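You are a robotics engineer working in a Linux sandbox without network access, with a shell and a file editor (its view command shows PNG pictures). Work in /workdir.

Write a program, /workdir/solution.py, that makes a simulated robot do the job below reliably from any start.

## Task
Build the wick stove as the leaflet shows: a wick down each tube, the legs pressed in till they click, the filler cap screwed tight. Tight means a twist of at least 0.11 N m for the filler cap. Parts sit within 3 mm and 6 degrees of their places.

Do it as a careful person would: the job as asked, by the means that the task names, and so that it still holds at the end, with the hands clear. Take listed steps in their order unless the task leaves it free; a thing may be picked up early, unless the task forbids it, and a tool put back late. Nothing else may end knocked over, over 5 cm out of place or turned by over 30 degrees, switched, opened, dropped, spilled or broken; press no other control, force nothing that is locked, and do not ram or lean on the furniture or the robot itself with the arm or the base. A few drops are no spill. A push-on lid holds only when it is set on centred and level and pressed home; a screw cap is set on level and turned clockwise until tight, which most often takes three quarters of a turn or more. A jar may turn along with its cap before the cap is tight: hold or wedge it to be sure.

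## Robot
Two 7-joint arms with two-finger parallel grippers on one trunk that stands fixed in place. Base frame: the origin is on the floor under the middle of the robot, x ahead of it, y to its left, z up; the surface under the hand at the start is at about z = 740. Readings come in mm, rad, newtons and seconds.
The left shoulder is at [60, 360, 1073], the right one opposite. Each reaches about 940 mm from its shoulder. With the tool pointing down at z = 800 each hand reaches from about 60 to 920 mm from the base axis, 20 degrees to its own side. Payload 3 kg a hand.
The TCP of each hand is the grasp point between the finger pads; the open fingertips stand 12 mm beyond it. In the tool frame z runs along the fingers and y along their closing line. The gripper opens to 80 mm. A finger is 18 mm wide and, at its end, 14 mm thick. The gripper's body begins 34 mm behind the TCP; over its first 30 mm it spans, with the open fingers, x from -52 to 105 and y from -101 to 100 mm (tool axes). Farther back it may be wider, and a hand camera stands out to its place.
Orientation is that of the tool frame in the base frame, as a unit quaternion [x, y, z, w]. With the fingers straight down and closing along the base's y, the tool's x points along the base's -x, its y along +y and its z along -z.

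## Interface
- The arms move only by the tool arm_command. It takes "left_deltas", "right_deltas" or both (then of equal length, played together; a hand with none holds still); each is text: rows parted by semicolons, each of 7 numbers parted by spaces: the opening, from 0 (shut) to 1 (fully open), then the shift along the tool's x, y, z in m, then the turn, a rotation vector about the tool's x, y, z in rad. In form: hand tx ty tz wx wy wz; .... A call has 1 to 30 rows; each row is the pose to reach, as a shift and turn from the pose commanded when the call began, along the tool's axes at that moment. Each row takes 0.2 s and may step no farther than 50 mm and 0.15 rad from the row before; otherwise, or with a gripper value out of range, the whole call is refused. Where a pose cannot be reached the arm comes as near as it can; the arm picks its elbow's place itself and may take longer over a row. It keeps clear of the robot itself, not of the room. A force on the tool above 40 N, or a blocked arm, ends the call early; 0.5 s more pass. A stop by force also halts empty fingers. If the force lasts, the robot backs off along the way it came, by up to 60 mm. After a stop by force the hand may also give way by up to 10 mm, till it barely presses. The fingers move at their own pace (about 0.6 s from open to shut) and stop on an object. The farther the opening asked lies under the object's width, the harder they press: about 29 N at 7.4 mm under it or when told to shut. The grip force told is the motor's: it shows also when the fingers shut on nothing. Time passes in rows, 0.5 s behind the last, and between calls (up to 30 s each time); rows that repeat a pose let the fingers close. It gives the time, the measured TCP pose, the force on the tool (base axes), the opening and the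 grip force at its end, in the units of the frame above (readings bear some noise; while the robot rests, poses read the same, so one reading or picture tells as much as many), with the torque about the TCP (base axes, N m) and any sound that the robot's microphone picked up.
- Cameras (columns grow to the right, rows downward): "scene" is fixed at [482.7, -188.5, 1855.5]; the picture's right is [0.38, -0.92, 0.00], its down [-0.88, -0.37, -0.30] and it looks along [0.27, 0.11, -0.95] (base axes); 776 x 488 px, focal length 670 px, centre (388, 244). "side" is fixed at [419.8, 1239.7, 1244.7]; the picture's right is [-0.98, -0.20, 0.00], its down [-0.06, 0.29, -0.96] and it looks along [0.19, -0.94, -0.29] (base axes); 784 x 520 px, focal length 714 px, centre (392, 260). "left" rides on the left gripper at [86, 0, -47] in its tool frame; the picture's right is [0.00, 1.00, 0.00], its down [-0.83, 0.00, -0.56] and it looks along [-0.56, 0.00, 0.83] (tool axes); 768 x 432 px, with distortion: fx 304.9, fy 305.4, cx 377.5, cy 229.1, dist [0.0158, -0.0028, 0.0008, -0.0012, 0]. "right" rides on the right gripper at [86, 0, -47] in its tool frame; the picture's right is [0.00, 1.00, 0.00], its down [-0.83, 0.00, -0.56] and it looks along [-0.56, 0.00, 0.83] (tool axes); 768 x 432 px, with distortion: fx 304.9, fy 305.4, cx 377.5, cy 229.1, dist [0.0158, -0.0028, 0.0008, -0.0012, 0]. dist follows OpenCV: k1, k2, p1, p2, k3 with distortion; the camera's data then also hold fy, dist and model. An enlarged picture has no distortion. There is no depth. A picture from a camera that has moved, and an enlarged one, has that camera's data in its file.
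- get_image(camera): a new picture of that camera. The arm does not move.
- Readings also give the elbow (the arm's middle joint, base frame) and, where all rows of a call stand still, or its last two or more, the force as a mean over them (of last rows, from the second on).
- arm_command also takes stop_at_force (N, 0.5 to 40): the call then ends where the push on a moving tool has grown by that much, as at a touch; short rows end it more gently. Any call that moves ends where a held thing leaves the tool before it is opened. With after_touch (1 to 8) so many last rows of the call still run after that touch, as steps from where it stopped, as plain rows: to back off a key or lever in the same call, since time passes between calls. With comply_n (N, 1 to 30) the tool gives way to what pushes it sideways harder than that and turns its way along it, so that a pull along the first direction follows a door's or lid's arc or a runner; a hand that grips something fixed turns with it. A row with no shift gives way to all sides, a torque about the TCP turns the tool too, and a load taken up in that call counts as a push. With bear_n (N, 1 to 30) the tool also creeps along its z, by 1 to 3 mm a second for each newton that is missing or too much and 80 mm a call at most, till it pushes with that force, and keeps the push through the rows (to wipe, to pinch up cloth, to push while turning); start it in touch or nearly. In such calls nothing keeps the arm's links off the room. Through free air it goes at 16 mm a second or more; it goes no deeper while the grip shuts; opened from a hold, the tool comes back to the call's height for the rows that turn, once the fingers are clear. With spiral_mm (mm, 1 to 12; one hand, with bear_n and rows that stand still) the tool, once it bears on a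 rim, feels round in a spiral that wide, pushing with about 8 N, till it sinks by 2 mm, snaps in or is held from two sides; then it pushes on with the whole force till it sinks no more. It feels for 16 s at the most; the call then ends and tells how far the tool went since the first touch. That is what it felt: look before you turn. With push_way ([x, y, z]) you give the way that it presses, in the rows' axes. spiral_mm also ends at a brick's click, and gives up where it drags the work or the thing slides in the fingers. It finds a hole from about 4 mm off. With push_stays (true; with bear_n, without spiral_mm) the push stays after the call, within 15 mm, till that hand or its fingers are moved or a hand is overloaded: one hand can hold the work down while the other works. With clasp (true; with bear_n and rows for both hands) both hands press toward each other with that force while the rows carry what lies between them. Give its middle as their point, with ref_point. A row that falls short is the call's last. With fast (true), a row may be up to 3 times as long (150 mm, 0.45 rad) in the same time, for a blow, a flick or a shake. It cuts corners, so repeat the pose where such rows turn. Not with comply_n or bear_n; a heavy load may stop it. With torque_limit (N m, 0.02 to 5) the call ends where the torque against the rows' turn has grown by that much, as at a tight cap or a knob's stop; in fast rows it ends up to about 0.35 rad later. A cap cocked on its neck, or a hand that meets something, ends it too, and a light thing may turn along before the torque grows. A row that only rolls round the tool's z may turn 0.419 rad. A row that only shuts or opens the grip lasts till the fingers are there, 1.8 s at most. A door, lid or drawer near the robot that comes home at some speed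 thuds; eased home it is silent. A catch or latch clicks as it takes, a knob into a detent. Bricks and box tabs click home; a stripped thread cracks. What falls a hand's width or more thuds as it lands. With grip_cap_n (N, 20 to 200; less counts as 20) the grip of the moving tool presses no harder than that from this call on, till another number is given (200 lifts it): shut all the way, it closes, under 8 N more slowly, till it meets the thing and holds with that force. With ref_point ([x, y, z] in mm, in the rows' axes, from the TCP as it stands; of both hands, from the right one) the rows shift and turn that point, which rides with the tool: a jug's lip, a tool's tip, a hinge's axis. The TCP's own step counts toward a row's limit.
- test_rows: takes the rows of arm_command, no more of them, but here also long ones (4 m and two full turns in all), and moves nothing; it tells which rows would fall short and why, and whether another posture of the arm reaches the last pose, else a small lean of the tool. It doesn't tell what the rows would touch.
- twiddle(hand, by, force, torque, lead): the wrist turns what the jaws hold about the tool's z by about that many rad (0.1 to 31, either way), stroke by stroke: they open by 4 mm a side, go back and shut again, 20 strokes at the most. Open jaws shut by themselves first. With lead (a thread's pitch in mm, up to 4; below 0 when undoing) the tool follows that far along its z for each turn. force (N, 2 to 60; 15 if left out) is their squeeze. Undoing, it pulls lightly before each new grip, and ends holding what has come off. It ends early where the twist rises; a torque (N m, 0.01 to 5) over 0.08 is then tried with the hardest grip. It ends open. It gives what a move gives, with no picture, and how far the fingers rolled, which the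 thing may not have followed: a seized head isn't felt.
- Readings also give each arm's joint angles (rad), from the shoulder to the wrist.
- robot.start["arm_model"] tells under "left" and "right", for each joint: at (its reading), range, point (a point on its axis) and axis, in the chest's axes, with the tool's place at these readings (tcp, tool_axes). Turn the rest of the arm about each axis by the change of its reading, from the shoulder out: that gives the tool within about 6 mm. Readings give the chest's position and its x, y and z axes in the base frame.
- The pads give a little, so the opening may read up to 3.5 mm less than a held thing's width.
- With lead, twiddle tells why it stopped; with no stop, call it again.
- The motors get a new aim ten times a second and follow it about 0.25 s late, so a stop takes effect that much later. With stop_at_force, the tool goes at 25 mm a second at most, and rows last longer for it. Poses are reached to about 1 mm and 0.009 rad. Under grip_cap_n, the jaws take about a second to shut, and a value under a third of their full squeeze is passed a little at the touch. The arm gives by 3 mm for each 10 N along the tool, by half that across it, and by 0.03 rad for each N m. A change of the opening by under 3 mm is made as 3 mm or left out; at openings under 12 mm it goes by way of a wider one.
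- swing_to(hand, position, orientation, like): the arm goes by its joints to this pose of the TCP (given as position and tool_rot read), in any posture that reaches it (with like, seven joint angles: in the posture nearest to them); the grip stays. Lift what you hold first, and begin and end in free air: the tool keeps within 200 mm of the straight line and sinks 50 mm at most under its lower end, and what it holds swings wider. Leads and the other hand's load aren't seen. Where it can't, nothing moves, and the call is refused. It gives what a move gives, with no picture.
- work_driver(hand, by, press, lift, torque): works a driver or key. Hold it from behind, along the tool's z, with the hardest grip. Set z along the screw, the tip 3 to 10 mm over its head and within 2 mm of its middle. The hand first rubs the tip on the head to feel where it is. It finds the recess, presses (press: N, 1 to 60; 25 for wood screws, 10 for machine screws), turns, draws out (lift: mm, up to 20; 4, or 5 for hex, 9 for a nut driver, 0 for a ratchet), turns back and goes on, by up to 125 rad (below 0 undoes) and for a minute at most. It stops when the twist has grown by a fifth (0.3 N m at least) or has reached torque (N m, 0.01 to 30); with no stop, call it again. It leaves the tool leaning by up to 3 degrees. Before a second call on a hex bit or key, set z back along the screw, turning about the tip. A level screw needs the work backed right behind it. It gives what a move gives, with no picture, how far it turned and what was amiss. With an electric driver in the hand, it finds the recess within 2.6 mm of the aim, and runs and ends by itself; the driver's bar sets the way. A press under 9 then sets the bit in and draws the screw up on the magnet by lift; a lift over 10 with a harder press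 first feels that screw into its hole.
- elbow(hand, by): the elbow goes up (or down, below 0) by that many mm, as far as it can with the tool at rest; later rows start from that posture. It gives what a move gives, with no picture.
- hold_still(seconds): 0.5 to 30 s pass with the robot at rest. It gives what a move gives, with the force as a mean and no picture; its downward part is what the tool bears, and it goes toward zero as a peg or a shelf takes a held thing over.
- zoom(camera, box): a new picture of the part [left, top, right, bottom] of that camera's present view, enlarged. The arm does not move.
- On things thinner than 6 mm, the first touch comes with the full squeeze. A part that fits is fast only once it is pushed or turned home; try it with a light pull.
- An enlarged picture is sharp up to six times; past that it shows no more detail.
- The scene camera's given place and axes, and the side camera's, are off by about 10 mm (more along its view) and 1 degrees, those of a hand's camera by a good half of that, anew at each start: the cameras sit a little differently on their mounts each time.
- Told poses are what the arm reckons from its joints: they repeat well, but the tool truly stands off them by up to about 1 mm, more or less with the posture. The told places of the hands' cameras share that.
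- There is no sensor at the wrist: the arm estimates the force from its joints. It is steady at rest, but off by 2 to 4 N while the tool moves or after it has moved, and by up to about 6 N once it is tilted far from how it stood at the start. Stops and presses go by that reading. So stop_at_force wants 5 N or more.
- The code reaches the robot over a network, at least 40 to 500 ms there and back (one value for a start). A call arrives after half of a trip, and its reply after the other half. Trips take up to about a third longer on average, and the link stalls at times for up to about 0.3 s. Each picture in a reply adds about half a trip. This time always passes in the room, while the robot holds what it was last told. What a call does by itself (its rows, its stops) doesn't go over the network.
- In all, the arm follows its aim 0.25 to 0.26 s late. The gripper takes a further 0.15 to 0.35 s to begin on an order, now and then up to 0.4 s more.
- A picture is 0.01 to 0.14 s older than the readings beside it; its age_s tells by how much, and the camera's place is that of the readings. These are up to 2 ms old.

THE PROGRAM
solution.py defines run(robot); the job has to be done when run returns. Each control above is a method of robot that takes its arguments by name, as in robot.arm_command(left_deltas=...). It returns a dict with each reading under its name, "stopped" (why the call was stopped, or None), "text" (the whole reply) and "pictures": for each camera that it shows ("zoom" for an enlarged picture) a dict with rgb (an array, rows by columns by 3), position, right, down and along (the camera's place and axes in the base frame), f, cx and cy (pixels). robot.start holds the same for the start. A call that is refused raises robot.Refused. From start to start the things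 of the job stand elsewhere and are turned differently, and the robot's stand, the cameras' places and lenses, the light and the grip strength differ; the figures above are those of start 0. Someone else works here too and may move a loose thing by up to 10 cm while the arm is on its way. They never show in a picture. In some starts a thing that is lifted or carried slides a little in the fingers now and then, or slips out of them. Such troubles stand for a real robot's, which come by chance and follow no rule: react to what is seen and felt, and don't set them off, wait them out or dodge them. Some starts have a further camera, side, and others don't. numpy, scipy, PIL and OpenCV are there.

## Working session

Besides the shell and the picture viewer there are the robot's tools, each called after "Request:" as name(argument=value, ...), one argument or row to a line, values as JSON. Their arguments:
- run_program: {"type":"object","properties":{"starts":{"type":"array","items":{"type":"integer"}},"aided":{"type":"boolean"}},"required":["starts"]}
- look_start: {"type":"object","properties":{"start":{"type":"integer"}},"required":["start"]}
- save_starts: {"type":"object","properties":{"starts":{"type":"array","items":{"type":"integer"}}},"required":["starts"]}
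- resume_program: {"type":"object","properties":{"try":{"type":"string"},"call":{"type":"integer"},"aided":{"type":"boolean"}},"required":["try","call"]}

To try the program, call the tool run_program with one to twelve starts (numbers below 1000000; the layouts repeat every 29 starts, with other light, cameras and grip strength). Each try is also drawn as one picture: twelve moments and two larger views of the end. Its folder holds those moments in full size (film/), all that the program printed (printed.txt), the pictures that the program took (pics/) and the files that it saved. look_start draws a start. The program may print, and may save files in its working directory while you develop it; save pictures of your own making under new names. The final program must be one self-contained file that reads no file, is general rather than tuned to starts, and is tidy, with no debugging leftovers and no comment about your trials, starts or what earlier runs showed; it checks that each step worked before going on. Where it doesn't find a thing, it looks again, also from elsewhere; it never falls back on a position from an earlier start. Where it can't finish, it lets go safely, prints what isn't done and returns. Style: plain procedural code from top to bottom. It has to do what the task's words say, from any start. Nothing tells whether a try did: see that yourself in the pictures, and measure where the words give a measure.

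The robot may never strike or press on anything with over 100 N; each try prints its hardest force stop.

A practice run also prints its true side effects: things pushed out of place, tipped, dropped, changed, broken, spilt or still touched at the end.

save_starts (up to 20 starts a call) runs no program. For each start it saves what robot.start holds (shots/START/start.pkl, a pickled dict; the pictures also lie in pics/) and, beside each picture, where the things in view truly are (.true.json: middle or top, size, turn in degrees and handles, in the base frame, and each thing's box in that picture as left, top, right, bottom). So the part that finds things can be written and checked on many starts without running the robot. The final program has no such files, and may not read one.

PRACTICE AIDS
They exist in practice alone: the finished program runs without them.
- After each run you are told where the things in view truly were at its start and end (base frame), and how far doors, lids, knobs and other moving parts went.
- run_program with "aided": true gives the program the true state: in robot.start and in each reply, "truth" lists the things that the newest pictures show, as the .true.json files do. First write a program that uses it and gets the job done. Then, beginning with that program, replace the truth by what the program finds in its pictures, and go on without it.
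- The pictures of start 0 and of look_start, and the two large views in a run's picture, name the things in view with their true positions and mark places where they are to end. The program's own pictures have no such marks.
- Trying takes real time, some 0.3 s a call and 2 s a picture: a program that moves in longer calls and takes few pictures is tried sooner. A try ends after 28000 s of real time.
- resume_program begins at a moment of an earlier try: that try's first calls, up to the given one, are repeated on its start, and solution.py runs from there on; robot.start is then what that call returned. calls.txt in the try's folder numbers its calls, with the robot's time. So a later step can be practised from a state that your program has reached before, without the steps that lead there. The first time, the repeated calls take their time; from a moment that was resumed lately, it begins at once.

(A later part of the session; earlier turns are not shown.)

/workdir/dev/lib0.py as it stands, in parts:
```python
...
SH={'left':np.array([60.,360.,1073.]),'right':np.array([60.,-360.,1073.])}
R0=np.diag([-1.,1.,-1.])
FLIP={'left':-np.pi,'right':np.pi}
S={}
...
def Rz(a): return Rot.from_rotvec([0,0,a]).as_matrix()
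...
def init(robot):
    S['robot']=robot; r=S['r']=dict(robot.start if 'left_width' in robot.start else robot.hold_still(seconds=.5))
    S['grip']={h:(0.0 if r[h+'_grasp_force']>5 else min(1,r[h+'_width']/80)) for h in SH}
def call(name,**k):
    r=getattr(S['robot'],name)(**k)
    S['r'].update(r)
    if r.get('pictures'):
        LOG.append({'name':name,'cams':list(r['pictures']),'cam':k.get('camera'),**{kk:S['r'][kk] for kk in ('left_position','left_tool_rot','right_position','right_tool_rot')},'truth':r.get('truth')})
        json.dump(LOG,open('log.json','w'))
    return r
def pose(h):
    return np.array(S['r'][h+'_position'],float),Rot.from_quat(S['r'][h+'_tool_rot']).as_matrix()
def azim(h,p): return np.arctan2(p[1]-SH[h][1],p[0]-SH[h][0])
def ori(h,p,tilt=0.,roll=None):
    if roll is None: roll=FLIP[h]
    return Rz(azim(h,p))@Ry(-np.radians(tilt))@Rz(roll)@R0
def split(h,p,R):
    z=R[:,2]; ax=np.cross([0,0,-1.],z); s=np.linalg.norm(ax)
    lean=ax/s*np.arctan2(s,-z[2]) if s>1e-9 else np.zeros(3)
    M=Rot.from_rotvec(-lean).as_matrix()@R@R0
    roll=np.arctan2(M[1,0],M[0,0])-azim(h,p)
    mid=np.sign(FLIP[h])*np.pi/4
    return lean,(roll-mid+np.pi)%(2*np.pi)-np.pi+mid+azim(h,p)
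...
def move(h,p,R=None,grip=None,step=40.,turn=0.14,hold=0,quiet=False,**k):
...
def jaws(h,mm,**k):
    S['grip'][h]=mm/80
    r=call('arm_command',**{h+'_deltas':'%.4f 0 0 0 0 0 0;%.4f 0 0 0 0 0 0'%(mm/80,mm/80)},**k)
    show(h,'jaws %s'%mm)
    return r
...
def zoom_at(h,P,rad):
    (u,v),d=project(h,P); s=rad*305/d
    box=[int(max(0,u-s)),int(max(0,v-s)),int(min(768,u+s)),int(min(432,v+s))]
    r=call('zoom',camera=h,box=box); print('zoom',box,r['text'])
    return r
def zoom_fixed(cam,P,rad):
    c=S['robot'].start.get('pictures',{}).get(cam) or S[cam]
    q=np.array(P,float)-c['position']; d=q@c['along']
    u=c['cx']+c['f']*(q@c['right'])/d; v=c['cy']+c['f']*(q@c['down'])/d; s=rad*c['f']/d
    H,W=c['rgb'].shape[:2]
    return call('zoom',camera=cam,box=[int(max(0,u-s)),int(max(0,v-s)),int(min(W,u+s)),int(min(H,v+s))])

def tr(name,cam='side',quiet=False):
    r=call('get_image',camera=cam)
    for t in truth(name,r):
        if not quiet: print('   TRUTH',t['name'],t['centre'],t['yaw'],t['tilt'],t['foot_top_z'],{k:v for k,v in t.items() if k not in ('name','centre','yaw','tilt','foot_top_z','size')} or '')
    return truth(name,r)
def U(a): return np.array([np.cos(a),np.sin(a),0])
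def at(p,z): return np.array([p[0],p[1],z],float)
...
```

View /workdir/tmp/a.png

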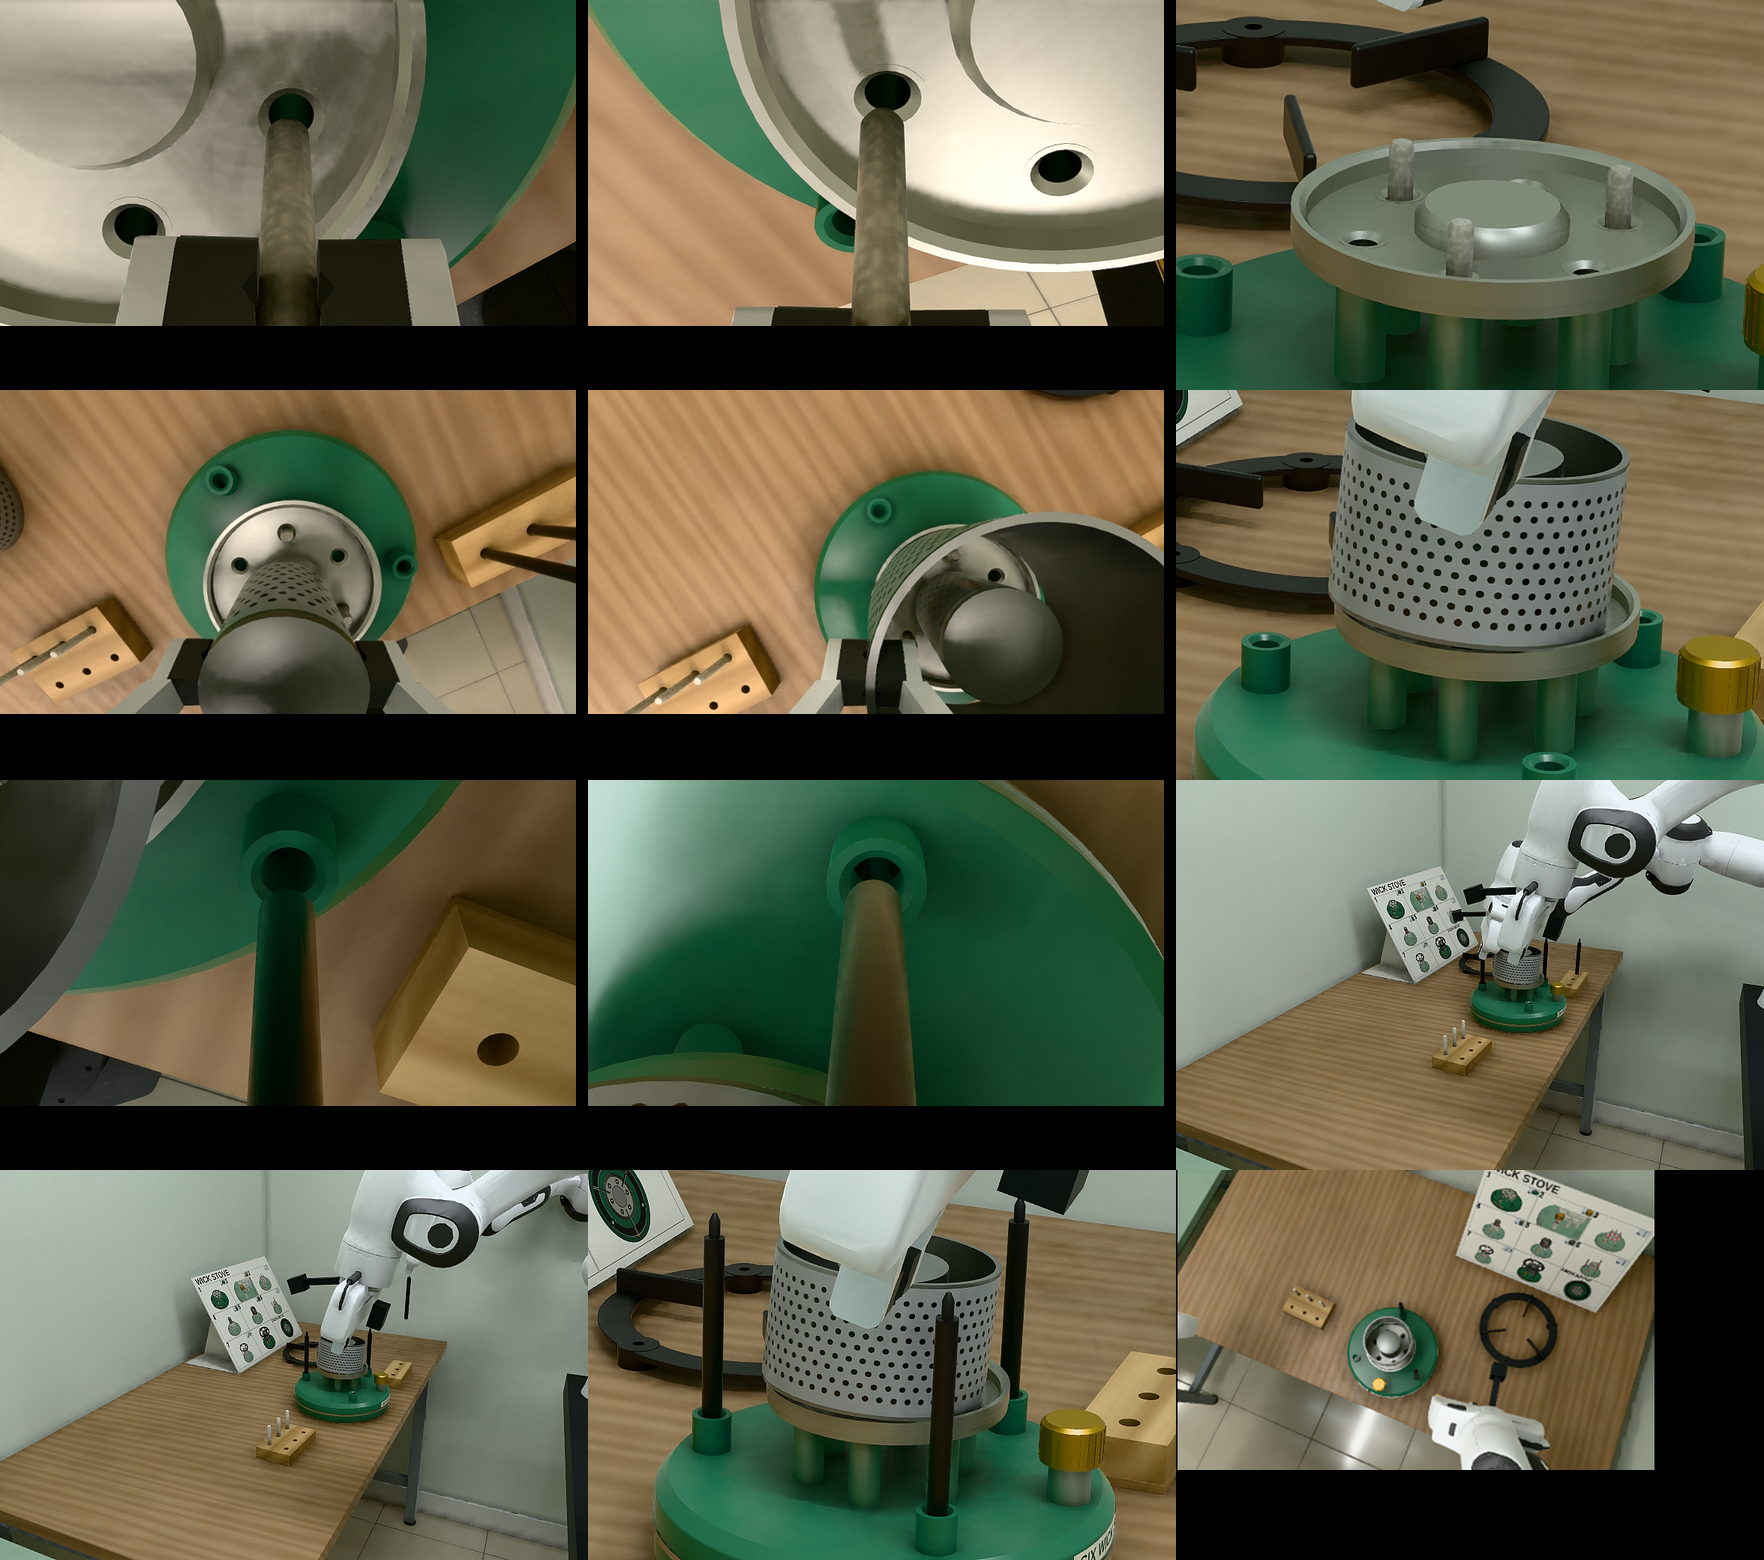

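```bash
cd /workdir; cat > dev/e6.py <<'E'
def near(L,p): return min(L,key=lambda t:np.hypot(*(np.array(t['centre'][:2])-p[:2])))
def trn(name,p,cam):
    t=near(tr(name,cam,quiet=True),p); print('   TRUTH',name,t['centre'],t['yaw'],t['tilt'],t['foot_top_z']); return t
def go(h,p,R=None,**k):
    r=move(h,p,R,quiet=True,**k); print('t',r['t'],np.round(p).astype(int),'q',r[h+'_joint angles'],'e',np.round(r[h+'_elbow']).astype(int),r[h+'_ft_force'][2],'snap' in r['text'] or ''); return r
def run(robot):
    init(robot)
    S['side']=robot.get_image(camera='side')['pictures']['side']
    h='right'
    go('right',at(pose('right')[0],1000)); go('right',[550,-400,1050],ori('right',[550,-400],15))
    L=tr('stove leg')
    for k,tilt in enumerate((0,20,20)):
        P=at(L[k]['centre'],850); R=ori(h,P,tilt)
        go(h,at(P,1050),R,grip=26/80)
        if k==2:
            r=call('elbow',hand=h,by=200); print([l for l in r['text'].split('\n') if not l.startswith(('left','chest'))])
        go(h,at(P,900),R); go(h,P,R,step=10); jaws(h,0); go(h,at(P,1040),R)
        t=tr('stove tank')[0]; T=at(t['centre'],0); a=np.radians(t['yaw']-90)
        H=T+95*U(a+np.pi/3+k*2*np.pi/3); R=ori(h,H,tilt)
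        go(h,at(H,1040),R); go(h,at(H,925),R)
        r=go(h,at(H,886),R,step=3)
        jaws(h,24); go(h,at(H,1040)); trn('stove leg',H,'side')
    t=tr('stove tank')[0]; T=at(t['centre'],0); a=np.radians(t['yaw']-90)
    go(h,[750,-300,1000],ori(h,[750,-300],15))
    g=tr('pan ring',h)[0]; G=at(g['centre'],766)
    b=min((np.radians(g['yaw']+30+120*k) for k in range(3)),key=lambda b:np.cos(b-azim(h,G)+.6)); P=G+56*U(b); R=Rz(b)@R0
    go(h,at(P,1000),R,grip=.3); go(h,at(P,800),R); go(h,P,R,step=10); jaws(h,0); go(h,at(P,990),R)
    b=min((a+k*2*np.pi/3 for k in range(3)),key=lambda b:np.cos(b-azim(h,T)+.6)); P=T+56*U(b)+[3,3,0]; R=Rz(b)@R0
    go(h,at(P,990),R); go(h,at(P,955),R); trn('pan ring',T,h); zoom_fixed('side',at(T,900),100)
    for z in (945,940,936,932,928,924,920):
        move(h,at(P,z),R,step=2); trn('pan ring',T,'side')
        if S['r']['right_ft_force'][2]>6: break
    jaws(h,24); go(h,at(P,1000)); trn('pan ring',T,'side'); tr('stove tank',h); zoom_fixed('side',at(T,900),100)
E
cat dev/lib0.py dev/e6.py > solution.py
```

```text
(no output)
```

Request:
resume_program(
  try="007_start10",
  call=138,
  aided=true,
)

```text
start 10: the program ran to its end; ended at 260 s after 63 calls; force stops 0; side effects: none; picture: runs/009_start10/film.png
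truly, at the start (base frame, mm): stove tank middle [771.0, 2.0, 792.0], turned -79.0 degrees; cotton wick middle [701.0, 284.0, 777.0], turned -93.0 degrees; cotton wick middle [740.0, 282.0, 777.0], turned -93.0 degrees; cotton wick middle [699.0, 244.0, 777.0], turned -93.0 degrees; cotton wick middle [738.0, 242.0, 777.0], turned -93.0 degrees; cotton wick middle [697.0, 204.0, 777.0], turned -93.0 degrees; cotton wick middle [737.0, 202.0, 777.0], turned -93.0 degrees; small burner sleeve middle [656.0, 371.0, 776.0], turned -80.0 degrees; large burner sleeve middle [917.0, 240.0, 775.0], turned 99.0 degrees; pan ring middle [877.0, -316.0, 755.0], turned 89.0 degrees; filler cap middle [683.0, -252.0, 751.0], turned -81.0 degrees; stove leg middle [604.0, -198.0, 811.0], turned -90.0 degrees; stove leg middle [604.0, -243.0, 811.0], turned -90.0 degrees; stove leg middle [604.0, -288.0, 811.0], turned -90.0 degrees; leg block middle [604.0, -243.0, 755.0], turned -90.0 degrees; wick block middle [719.0, 243.0, 753.0], turned -93.0 degrees
truly, at the end (base frame, mm): stove tank middle [694.0, -18.0, 792.0], turned -85.0 degrees; cotton wick middle [701.0, 284.0, 777.0], turned -93.0 degrees; cotton wick middle [740.0, 282.0, 777.0], turned -93.0 degrees; cotton wick middle [699.0, 244.0, 777.0], turned -93.0 degrees; cotton wick middle [738.0, 242.0, 777.0], turned -93.0 degrees; cotton wick middle [697.0, 204.0, 777.0], turned -93.0 degrees; cotton wick middle [737.0, 202.0, 777.0], turned -93.0 degrees; small burner sleeve middle [656.0, 371.0, 776.0], turned -80.0 degrees; large burner sleeve middle [917.0, 240.0, 775.0], turned 99.0 degrees; pan ring middle [698.0, -16.0, 937.0], turned 155.0 degrees; filler cap middle [597.0, -26.0, 822.0], turned -57.0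 degrees; stove leg middle [653.0, -104.0, 856.0], turned -82.0 degrees; stove leg middle [788.0, -10.0, 857.0], turned -73.0 degrees; stove leg middle [640.0, 60.0, 856.0], turned -62.0 degrees; leg block middle [604.0, -243.0, 755.0], turned -90.0 degrees; wick block middle [719.0, 243.0, 753.0], turned -93.0 degrees
ws 0 t 224.4 p [604.3, -287.7, 849.2] F [-1.1, 0.3, 1.3] M [-0.01, 0.03, -0.02] w 11.0 g 23.2  
t 226.0 [ 604 -288 1040] q [0.087, -0.101, 0.045, 2.391, 0.005, 0.497, -3.152] e [ 110 -352 1396] -1.5 
   TRUTH stove tank [694.0, -18.0, 792.0] -85.0 0 [740.0, 844.0] 
t 228.6 [ 640   60 1040] q [0.443, 0.384, 0.204, 1.749, -0.117, 0.668, -3.068] e [ 227 -262 1336] -0.3 
t 229.8 [640  60 925] q [0.452, 0.546, 0.183, 1.817, -0.192, 0.44, -3.014] e [ 263 -245 1301] -0.3 
t 233.0 [640  60 886] q [0.483, 0.599, 0.147, 1.817, -0.19, 0.387, -3.016] e [ 272 -235 1288] 11.7 True
jaws 24 t 234.8 p [639.7, 59.3, 893.0] F [0.0, 0.7, -0.5] M [0.0, 0.13, 0.02] w 24.0 g 0.0  
t 236.2 [ 640   60 1040] q [0.417, 0.396, 0.234, 1.747, -0.14, 0.672, -3.058] e [ 231 -263 1334] 0.2 
   TRUTH stove leg [640.0, 60.0, 856.0] -62.0 0 [790.0, 921.0]
   TRUTH stove tank [694.0, -18.0, 792.0] -85.0 0 [740.0, 844.0] 
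t 239.2 [ 750 -300 1000] q [0.063, 0.382, 0.026, 1.815, -0.012, 0.682, -3.131] e [ 254 -346 1335] -0.4 
   TRUTH pan ring [877.0, -316.0, 755.0] 89.0 0 [740.0, 771.0] 
t 242.4 [ 850 -267 1000] q [0.162, 1.098, -0.143, 0.525, 0.127, 1.52, -1.986] e [ 376 -320 1144] 1.3 
t 244.4 [ 850 -267  800] q [0.166, 1.248, -0.11, 0.763, 0.117, 1.133, -1.995] e [ 383 -315 1095] 0.0 
t 245.8 [ 850 -267  766] q [0.166, 1.314, -0.108, 0.73, 0.108, 1.1, -1.988] e [ 383 -315 1074] 2.2 
jaws 0 t 247.4 p [849.1, -266.3, 766.3] F [-0.7, 1.0, 2.2] M [0.04, 0.02, 0.04] w 5.0 g 23.2  
t 249.5 [ 850 -267  990] q [0.162, 1.093, -0.145, 0.564, 0.134, 1.491, -1.993] e [ 376 -321 1146] -0.6 
t 252.2 [641 -20 990] q [0.459, 0.456, 0.084, 1.649, -0.047, 1.042, -2.667] e [ 248 -260 1321] -0.8 
t 253.2 [641 -20 955] q [0.487, 0.496, 0.051, 1.681, -0.033, 0.963, -2.684] e [ 255 -252 1312] -2.7 
   TRUTH pan ring [698.0, -16.0, 942.0] 155.0 0 [926.0, 959.0]
mv e[1.1 0.7 2.4] t 255.1 p [642.3, -19.2, 947.4] F [-0.7, -0.2, 2.9] M [-0.1, -0.17, 0.02] w 5.0 g 22.8  
   TRUTH pan ring [699.0, -16.0, 937.0] 155.0 0 [920.0, 954.0]
mv e[0.8 0.7 7.4] t 256.7 p [642.0, -19.2, 947.4] F [0.7, -0.2, 15.3] M [-0.05, 0.0, 0.17] w 5.0 g 23.3  
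   TRUTH pan ring [699.0, -16.0, 937.0] 155.0 0 [920.0, 954.0]
jaws 24 t 258.7 p [641.8, -19.3, 947.4] F [-0.2, -0.2, 0.6] M [0.0, 0.07, 0.03] w 24.0 g 0.1  
t 259.7 [ 641  -20 1000] q [0.473, 0.454, 0.065, 1.648, -0.033, 1.045, -2.681] e [ 247 -259 1321] 1.1 
   TRUTH pan ring [698.0, -16.0, 937.0] 155.0 0 [920.0, 954.0]
   TRUTH stove tank [694.0, -18.0, 792.0] -85.0 0 [740.0, 844.0]
```

```bash
cd /workdir; d=$(ls -d runs/* | tail -1); echo $d; head -c -2000 $d/printed.txt | sed 's/ M \[[^]]*\]//; s/the force on the tool changed by as much as was asked/touch/' | grep -v jaws; ls $d/pics/*.png | xargs -n1 basename | sed 's/.png//' | tr '\n' ' '; tail -1 $d/calls.txt
```

```text
runs/009_start10
t 167.9 [ 597  -24 1000] q [1.251, 0.433, -0.778, 1.813, 0.342, 1.038, 2.028] e [ 173 -202 1335] 0.3 
t 176.7 [ 550 -400 1050] q [1.084, -0.581, -1.117, 2.442, -0.747, 0.833, -2.62] e [  58 -521 1357] -0.3 
   TRUTH stove leg [604.0, -198.0, 811.0] -90.0 0 [746.0, 877.0] 
   TRUTH stove leg [604.0, -243.0, 811.0] -90.0 0 [746.0, 877.0] 
   TRUTH stove leg [604.0, -288.0, 811.0] -90.0 0 [746.0, 877.0] 
t 178.7 [ 604 -198 1050] q [2.15, -0.368, -1.756, 2.002, -0.41, 1.114, -2.85] e [ 198 -423 1362] 0.8 
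t 180.3 [ 604 -198  900] q [2.429, -0.576, -2.101, 2.112, -0.684, 0.836, -2.684] e [ 263 -441 1315] 2.3 
t 181.9 [ 604 -198  850] q [2.51, -0.656, -2.211, 2.112, -0.785, 0.763, -2.625] e [ 286 -444 1293] 1.2 
t 184.9 [ 604 -198 1040] q [2.166, -0.372, -1.778, 2.018, -0.41, 1.082, -2.857] e [ 200 -423 1361] -1.1 
   TRUTH stove tank [693.0, -19.0, 792.0] -85.0 0 [740.0, 844.0] 
t 186.3 [ 653 -105 1040] q [2.632, -0.602, -2.014, 1.693, -0.578, 1.22, -2.789] e [ 278 -396 1313] -0.1 
t 187.7 [ 653 -105  925] q [2.688, -0.75, -2.124, 1.787, -0.738, 1.042, -2.698] e [ 313 -406 1274] 0.8 
t 190.9 [ 653 -105  886] q [2.679, -0.843, -2.112, 1.78, -0.838, 1.03, -2.651] e [ 328 -415 1252] 19.0 True
t 194.4 [ 653 -105 1040] q [2.576, -0.689, -1.92, 1.7, -0.677, 1.25, -2.733] e [ 289 -414 1299] 1.6 
   TRUTH stove leg [653.0, -104.0, 856.0] -82.0 0 [790.0, 921.0]
t 196.1 [ 604 -243 1050] q [1.632, -0.464, -1.379, 2.304, -0.745, 0.686, -2.639] e [ 148 -482 1363] -0.6 
t 197.5 [ 604 -243  900] q [2.239, -0.468, -2.114, 2.335, -1.073, 0.374, -2.37] e [ 227 -458 1336] -0.9 
t 199.3 [ 604 -243  850] q [2.393, -0.567, -2.304, 2.285, -1.285, 0.33, -2.201] e [ 260 -462 1310] 0.4 
t 202.4 [ 604 -243 1040] q [1.635, -0.419, -1.396, 2.318, -0.702, 0.648, -2.655] e [ 148 -470 1367] -0.1 
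   TRUTH stove tank [694.0, -18.0, 792.0] -85.0 0 [740.0, 844.0] 
t 206.8 [ 789  -10 1040] q [0.367, 0.7, 0.12, 1.234, -0.105, 0.86, -3.093] e [ 305 -255 1262] 0.3 
t 208.8 [789 -10 925] q [0.384, 0.822, 0.086, 1.319, -0.087, 0.654, -3.1] e [ 324 -246 1228] 0.6 
t 212.2 [789 -10 886] q [0.382, 0.874, 0.087, 1.316, -0.099, 0.606, -3.093] e [ 331 -243 1213] 10.9 
t 216.3 [ 789  -10 1040] q [0.358, 0.707, 0.131, 1.241, -0.106, 0.853, -3.093] e [ 307 -256 1260] -1.9 
   TRUTH stove leg [788.0, -10.0, 857.0] -73.0 0 [791.0, 922.0]
t 218.8 [ 604 -288 1050] q [0.143, -0.115, -0.01, 2.379, -0.009, 0.524, -3.129] e [ 105 -354 1396] 0.4 
['t: 219.8', 'right_position: [603.2, -286.7, 1050.2]', 'right_tool_rot: [0.983, 0.064, 0.174, -0.01]', 'right_ft_force: [-0.8, 1.5, 0.2]', 'right_moment: [-0.05, -0.02, -0.05]', 'right_width: 26.8', 'right_grasp_force: 0.0', 'right_joint angles: [0.143, -0.113, -0.009, 2.377, -0.012, 0.527, -3.128]', 'right_elbow: [106.0, -354.0, 1396.1]', 'right hand out of reach, approached as far as the arm can: row 1']
t 221.2 [ 604 -288  900] q [0.134, 0.201, -0.005, 2.456, -0.016, 0.133, -3.126] e [ 203 -341 1366] 1.1 
t 223.0 [ 604 -288  850] q [0.148, 0.339, -0.016, 2.443, -0.005, 0.01, -3.131] e [ 241 -334 1344] 1.7 
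t 226.0 [ 604 -288 1040] q [0.087, -0.101, 0.045, 2.391, 0.005, 0.497, -3.152] e [ 110 -352 1396] -1.5 
   TRUTH stove tank [694.0, -18.0, 792.0] -85.0 0 [740.0, 844.0] 
t 228.6 [ 640   60 1040] q [0.443, 0.384, 0.204, 1.749, -0.117, 0.668, -3.068] e [ 227 -262 1336] -0.3 
t 229.8 [640  60 925] q [0.452, 0.546, 0.183, 1.817, -0.192, 0.44, -3.014] e [ 263 -245 1301] -0.3 
t 233.0 [640  60 886] q [0.483
168_side 173_side 180_side 186_side 193_side 200_side 208_side 215_side 216_side 218_right 227_right 228_zoom 230_side 232_side 236_side 237_right 238_zoom 201 260.2 s zoom
```

```bash
cd /workdir; cat > dev/e7.py <<'E'
def run(robot):
    init(robot)
    h='left'
    P=np.array([740,100,1000.]); R=ori(h,P,20)
    go(h,P,R); go(h,P,R)
    p0,Ra=pose(h); pc=p0.copy()
    def raw(d,n=1,hold=0,**k):
        nonlocal pc
        rows=['1 %f %f %f 0 0 0'%tuple(Ra.T@np.array(d)*(i+1)/n/1000) for i in range(n)]
        call('arm_command',left_deltas=';'.join(rows+rows[-1:]*hold),**k); pc=pc+d
        p,R1=pose(h); print(d,n,hold,k,'err',np.round(p-pc,1),np.round(Rot.from_matrix(R1@Ra.T).as_rotvec()*1000),S['r']['left_ft_force'])
    for i in range(5): raw([0,0,-8.],3)
    for i in range(3): raw([0,0,0.],2)
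    for i in range(4): raw([0,0,-2.],2,3)
    for i in range(4): raw([0,0,-8.],4,stop_at_force=6)
    for i in range(5): raw([0.3,0,0],1)
    for i in range(5): raw([0,0.3,0],1)
    for i in range(3): raw([0,0,8.],3)
    r=call('zoom',camera=h,box=[0,0,768,432]); print(r['text'],{k:v for k,v in r['pictures']['zoom'].items() if k!='rgb'})
    try: r=call('zoom',camera=h,box=[-100,200,300,500]); print(r['text'],{k:v for k,v in r['pictures']['zoom'].items() if k!='rgb'})
    except Exception as e: print(repr(e))
    P=np.array([600,300,1080.]); R=ori(h,P,0,0.)
    r=call('swing_to',hand=h,position=P.tolist(),orientation=Rot.from_matrix(R).as_quat().tolist(),like=[.1,.1,0,2.1,0,1,0]); print(r['t'],r['left_position'],r['left_joint angles'])
    R=ori(h,P,20)
    r=call('swing_to',hand=h,position=P.tolist(),orientation=Rot.from_matrix(R).as_quat().tolist(),like=[.1,.1,0,2.1,0,1,-3.1]); print(r['t'],r['left_position'],r['left_joint angles'])
    r=robot.test_rows(left_deltas='1 .3 0 .1 0 0 0;1 .4 0 .15 0 0 0'); print(r)
E
cat dev/lib0.py dev/e7.py > solution.py
```

```text
(no output)
```

Request:
run_program(
  starts=[1],
  aided=true,
)

```text
start 1: the program ran to its end; ended at 50 s after 36 calls; force stops 0; side effects: none; picture: runs/010_start1/film.png
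truly, at the start (base frame, mm): stove tank middle [793.0, -55.0, 792.0], turned -92.0 degrees; cotton wick middle [631.0, 194.0, 777.0], turned -76.0 degrees; cotton wick middle [669.0, 204.0, 777.0], turned -76.0 degrees; cotton wick middle [640.0, 156.0, 777.0], turned -76.0 degrees; cotton wick middle [679.0, 165.0, 777.0], turned -76.0 degrees; cotton wick middle [650.0, 117.0, 777.0], turned -76.0 degrees; cotton wick middle [689.0, 126.0, 777.0], turned -76.0 degrees; small burner sleeve middle [659.0, 377.0, 776.0], turned 88.0 degrees; large burner sleeve middle [797.0, 173.0, 775.0], turned -81.0 degrees; pan ring middle [797.0, -365.0, 755.0], turned -73.0 degrees; filler cap middle [602.0, 32.0, 751.0], turned -156.0 degrees; stove leg middle [604.0, -275.0, 811.0], turned -83.0 degrees; stove leg middle [610.0, -320.0, 811.0], turned -83.0 degrees; stove leg middle [615.0, -365.0, 811.0], turned -83.0 degrees; leg block middle [610.0, -320.0, 755.0], turned -83.0 degrees; wick block middle [660.0, 160.0, 753.0], turned -76.0 degrees
truly, at the end (base frame, mm): stove tank middle [793.0, -55.0, 792.0], turned -92.0 degrees; cotton wick middle [631.0, 194.0, 777.0], turned -76.0 degrees; cotton wick middle [669.0, 204.0, 777.0], turned -76.0 degrees; cotton wick middle [640.0, 156.0, 777.0], turned -76.0 degrees; cotton wick middle [679.0, 165.0, 777.0], turned -76.0 degrees; cotton wick middle [650.0, 117.0, 777.0], turned -76.0 degrees; cotton wick middle [689.0, 126.0, 777.0], turned -76.0 degrees; small burner sleeve middle [659.0, 377.0, 776.0], turned 88.0 degrees; large burner sleeve middle [797.0, 173.0, 775.0], turned -81.0 degrees; pan ring middle [797.0, -365.0, 755.0], turned -73.0 degrees; filler cap middle [602.0, 32.0, 751.0], turned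 -156.0 degrees; stove leg middle [604.0, -275.0, 811.0], turned -83.0 degrees; stove leg middle [610.0, -320.0, 811.0], turned -83.0 degrees; stove leg middle [615.0, -365.0, 811.0], turned -83.0 degrees; leg block middle [610.0, -320.0, 755.0], turned -83.0 degrees; wick block middle [660.0, 160.0, 753.0], turned -76.0 degrees
0 rad; no clear posture reaches the last pose from here)', 'left hand would fall short': 'row 1, 2 (row 1: the arm is stretched; short by 10.0 mm and 0.0 rad; no clear posture reaches the last pose from here)', 'truth': [{'name': 'stove tank', 'centre': [793.0, -55.0, 792.0], 'size': [238.0, 238.0, 104.0], 'yaw': -92.0, 'tilt': 0, 'foot_top_z': [740.0, 844.0]}, {'name': 'cotton wick', 'centre': [631.0, 194.0, 777.0], 'size': [8.0, 8.0, 63.0], 'yaw': -76.0, 'tilt': 0, 'foot_top_z': [746.0, 809.0]}, {'name': 'cotton wick', 'centre': [669.0, 204.0, 777.0], 'size': [8.0, 8.0, 63.0], 'yaw': -76.0, 'tilt': 0, 'foot_top_z': [746.0, 809.0]}, {'name': 'cotton wick', 'centre': [640.0, 156.0, 777.0], 'size': [8.0, 8.0, 63.0], 'yaw': -76.0, 'tilt': 0, 'foot_top_z': [746.0, 809.0]}, {'name': 'cotton wick', 'centre': [679.0, 165.0, 777.0], 'size': [8.0, 8.0, 63.0], 'yaw': -76.0, 'tilt': 0, 'foot_top_z': [746.0, 809.0]}, {'name': 'cotton wick', 'centre': [650.0, 117.0, 777.0], 'size': [8.0, 8.0, 63.0], 'yaw': -76.0, 'tilt': 0, 'foot_top_z': [746.0, 809.0]}, {'name': 'cotton wick', 'centre': [689.0, 126.0, 777.0], 'size': [8.0, 8.0, 63.0], 'yaw': -76.0, 'tilt': 0, 'foot_top_z': [746.0, 809.0]}, {'name': 'small burner sleeve', 'centre': [659.0, 377.0, 776.0], 'size': [56.0, 56.0, 72.0], 'yaw': 88.0, 'tilt': 0, 'foot_top_z': [740.0, 812.0]}, {'name': 'large burner sleeve', 'centre': [797.0, 173.0, 775.0], 'size': [114.0, 114.0, 70.0], 'yaw': -81.0, 'tilt': 0, 'foot_top_z':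 [740.0, 810.0]}, {'name': 'pan ring', 'centre': [797.0, -365.0, 755.0], 'size': [212.0, 213.0, 31.0], 'yaw': -73.0, 'tilt': 0, 'foot_top_z': [740.0, 771.0]}, {'name': 'filler cap', 'centre': [602.0, 32.0, 751.0], 'size': [32.0, 32.0, 22.0], 'yaw': -156.0, 'tilt': 0, 'foot_top_z': [740.0, 762.0]}, {'name': 'stove leg', 'centre': [604.0, -275.0, 811.0], 'size': [11.0, 11.0, 131.0], 'yaw': -83.0, 'tilt': 0, 'foot_top_z': [746.0, 877.0]}, {'name': 'stove leg', 'centre': [610.0, -320.0, 811.0], 'size': [11.0, 11.0, 131.0], 'yaw': -83.0, 'tilt': 0, 'foot_top_z': [746.0, 877.0]}, {'name': 'stove leg', 'centre': [615.0, -365.0, 811.0], 'size': [11.0, 11.0, 131.0], 'yaw': -83.0, 'tilt': 0, 'foot_top_z': [746.0, 877.0]}, {'name': 'leg block', 'centre': [610.0, -320.0, 755.0], 'size': [140.0, 56.0, 30.0], 'yaw': -83.0, 'tilt': 0, 'foot_top_z': [740.0, 770.0]}, {'name': 'wick block', 'centre': [660.0, 160.0, 753.0], 'size': [124.0, 80.0, 26.0], 'yaw': -76.0, 'tilt': 0, 'foot_top_z': [740.0, 766.0]}], 'pictures': {}}
```

```bash
cd /workdir; d=$(ls -d runs/* | tail -1); echo $d; head -c -2000 $d/printed.txt
```

```text
runs/010_start1
[0, 0, -8.0] 3 0 {} err [-0.5  0.  -0.3] [0. 0. 0.] [-0.4, 0.2, 0.1]
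[0, 0, -8.0] 3 0 {} err [-0.2  0.2  0.2] [ 0. -0. -2.] [-0.5, -0.4, -0.2]
[0, 0, -8.0] 3 0 {} err [-0.2 -0.1  0.3] [0. 0. 0.] [-0.7, -0.4, -0.3]
[0, 0, -8.0] 3 0 {} err [-0.3 -0.3  0.5] [0. 0. 0.] [0.2, 0.2, -0.2]
[0, 0, -8.0] 3 0 {} err [-0.2 -0.4 -0.2] [0. 0. 0.] [-0.1, 0.6, 0.5]
[0, 0, 0.0] 2 0 {} err [-0.1 -0.3  0. ] [0. 0. 0.] [0.1, 0.7, 0.4]
[0, 0, 0.0] 2 0 {} err [-0.2 -0.3 -0.1] [0. 0. 0.] [0.0, 0.6, 0.4]
[0, 0, 0.0] 2 0 {} err [-0.1 -0.3  0. ] [0. 0. 0.] [0.1, 0.6, 0.4]
[0, 0, -2.0] 2 3 {} err [-0.1 -0.2  0.1] [0. 0. 0.] [-0.7, 0.4, 0.1]
[0, 0, -2.0] 2 3 {} err [-0.1 -0.3  0. ] [0. 0. 0.] [-0.6, 1.0, 0.4]
[0, 0, -2.0] 2 3 {} err [0.  0.1 0.2] [0. 0. 0.] [-0.5, 0.9, 0.6]
[0, 0, -2.0] 2 3 {} err [-0.1  0.   0.2] [0. 0. 0.] [-1.1, 1.0, 1.3]
[0, 0, -8.0] 4 0 {'stop_at_force': 6} err [-0.6 -0.4  0.3] [0. 0. 0.] [-0.6, 0.9, 1.0]
[0, 0, -8.0] 4 0 {'stop_at_force': 6} err [-0.5 -0.3  0.3] [0. 0. 0.] [-0.9, 0.4, -0.1]
[0, 0, -8.0] 4 0 {'stop_at_force': 6} err [-0.6 -0.1  0.6] [0. 0. 0.] [-1.0, 0.3, 0.2]
[0, 0, -8.0] 4 0 {'stop_at_force': 6} err [-0.1 -0.1  0.6] [0. 0. 0.] [-1.0, -0.1, 0.3]
[0.3, 0, 0] 1 0 {} err [-0.4 -0.1  0.7] [0. 0. 0.] [-1.1, -0.1, 0.3]
[0.3, 0, 0] 1 0 {} err [-0.1  0.5  0.9] [0. 0. 0.] [-1.4, -0.3, -0.2]
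[0.3, 0, 0] 1 0 {} err [ 0.1 -0.3  0.8] [0. 0. 0.] [-1.5, -0.3, 0.0]
[0.3, 0, 0] 1 0 {} err [-0.2 -0.3  0.7] [0. 0. 0.] [-1.4, -0.3, -0.1]
[0.3, 0, 0] 1 0 {} err [-0.5 -0.3  0.8] [0. 0. 0.] [-1.4, -0.3, -0.1]
[0, 0.3, 0] 1 0 {} err [ 0.5 -0.2  0.7] [0. 0. 0.] [-1.4, -0.4, -0.3]
[0, 0.3, 0] 1 0 {} err [ 0.4 -0.5  0.6] [0. 0. 0.] [-1.4, -0.3, -0.4]
[0, 0.3, 0] 1 0 {} err [-0.3  0.2 -0.5] [0. 0. 0.] [-0.8, -0.3, -0.6]
[0, 0.3, 0] 1 0 {} err [-0.1 -0.2 -0.2] [0. 0. 0.] [-0.8, -0.3, -0.6]
[0, 0.3, 0] 1 0 {} err [-0.2 -0.5 -0.3] [0. 0. 0.] [-0.9, -0.3, -0.6]
[0, 0, 8.0] 3 0 {} err [0.1 0.1 0.3] [0. 0. 0.] [-0.4, -0.1, 0.1]
[0, 0, 8.0] 3 0 {} err [0.1 0.2 0.1] [0. 0. 0.] [0.3, -0.4, 0.2]
[0, 0, 8.0] 3 0 {} err [0.  0.  0.3] [0. 0. 0.] [0.8, -0.5, 0.5]
1.02 times; it has an f, cx and cy of its own {'position': array([ 802.4,   79.3, 1017.8]), 'right': array([-0.3574, -0.9339,  0.0023]), 'down': array([-0.9049,  0.347 ,  0.2464]), 'along': array([-0.2309,  0.086 , -0.9692]), 'f': 309.8, 'cx': 375.9, 'cy': 230.9, 'age_s': 0.086}
Refused('-100 is not a number from 0 to 768')
44.9 [599.7, 300.3, 1080.2] [0.082, -0.019, 0.028, 2.068, 0.003, 1.096, -0.002]
49.8 [600.1, 300.2, 1080.2] [0.339, -0.171, -0.227, 2.351, -0.063, 0.611, -3.103]
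{'stopped': None, 'text': 'left hand would fall short: row 1, 2 (row 1: the arm is stretched; short by 10.0 mm and 0.0 rad; no clear posture reaches the last pose from here)', 'left hand would fall short': 'row 1, 2 (row 1: the arm is stretched; short by 10.0 mm and 0.0 rad; no clear posture reaches the last pose from here)', 'truth': [{'name': 'stove tank', 'centre': [793.0, -55.0, 792.0], 'size': [238.0, 238.0, 104.0], 'yaw': -92.0, 'tilt': 0, 'foot_top_z': [740.0, 844.0]}, {'name': 'cotton wick', 'centre': [631.0, 194.0, 777.0], 'size': [8.0, 8.0, 63.0], 'yaw': -76.0, 'tilt': 0, 'foot_top_z': [746.0, 809.0]
```

```bash
cd /workdir; python3 - <<'E'
s=open('dev/lib0.py').read()
s=s.replace("'cam':k.get('camera'),","'cam':k.get('camera'),'tag':S.get('tag'),").replace("('left_position','left_tool_rot','right_position','right_tool_rot')","('left_position','left_tool_rot','right_position','right_tool_rot','left_width','right_width')").replace("; print('zoom',box,r['text'])","")
open('dev/lib0.py','w').write(s)
E
cat > dev/e8.py <<'E'
K={}
def note(r):
    for t in r.get('truth',[]):
        n=t['name']
        if n in('cotton wick','stove leg'): continue
        if n in K and np.hypot(*(K[n]-t['centre'])[:2])>3: print('MOVED',n,K[n],t['centre'],S.get('tag'))
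        K[n]=np.array(t['centre'])
def run(robot):
    init(robot); note(robot.start)
    PARK={'left':[660,430,1060],'right':[660,-370,1060]}
    for h in ('right','left'): go(h,PARK[h],ori(h,PARK[h],20))
    for h,sg in (('left',1),('right',-1)):
        P=[715,260*sg,1090]; go(h,P,ori(h,P,34)); S['tag']='survey'; note(call('zoom',camera=h,box=[0,0,768,432]))
        T=at(K['stove tank'],835); u=U(azim(h,T)); D=np.hypot(*(T-SH[h])[:2])
        for k,(tilt,roll,far,z,off) in enumerate([(34,1,850,970,-45),(20,1,830,910,-20),(0,.5,770,950,0),(0,0,770,930,0)]):
            P=at(SH[h]+u*min(D+off,far),z); go(h,P,ori(h,P,tilt,roll*FLIP[h])); S['tag']='cal%d'%k; note(zoom_at(h,T,105))
        go(h,at(P,980)); go(h,at(P,980),ori(h,P,20))
        for n,top,rad,tilt,g in {'left':[('wick block',809,80,20,.3),('small burner sleeve',812,55,20,1),('large burner sleeve',810,80,30,.3),('filler cap',762,40,0,.6)],'right':[('leg block',877,60,20,.3),('pan ring',771,130,10,.3),('filler cap',762,40,0,.6)]}[h]:
            if n=='filler cap' and K[n][1]*sg<0: continue
            Q=at(K[n],top); u=U(azim(h,Q)); D=np.hypot(*(Q-SH[h])[:2])
            P=at(SH[h]+u*min(D-(50 if n=='pan ring' else 0),780+2.5*tilt),max(top+60,905)); R=ori(h,P,tilt)
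            go(h,at(P,960),R,grip=g); go(h,P,R); S['tag']=n; note(zoom_at(h,Q,rad)); go(h,at(P,960),R)
        go(h,PARK[h],ori(h,PARK[h],20))
E
cat dev/lib0.py dev/e8.py > solution.py
```

```text
(no output)
```

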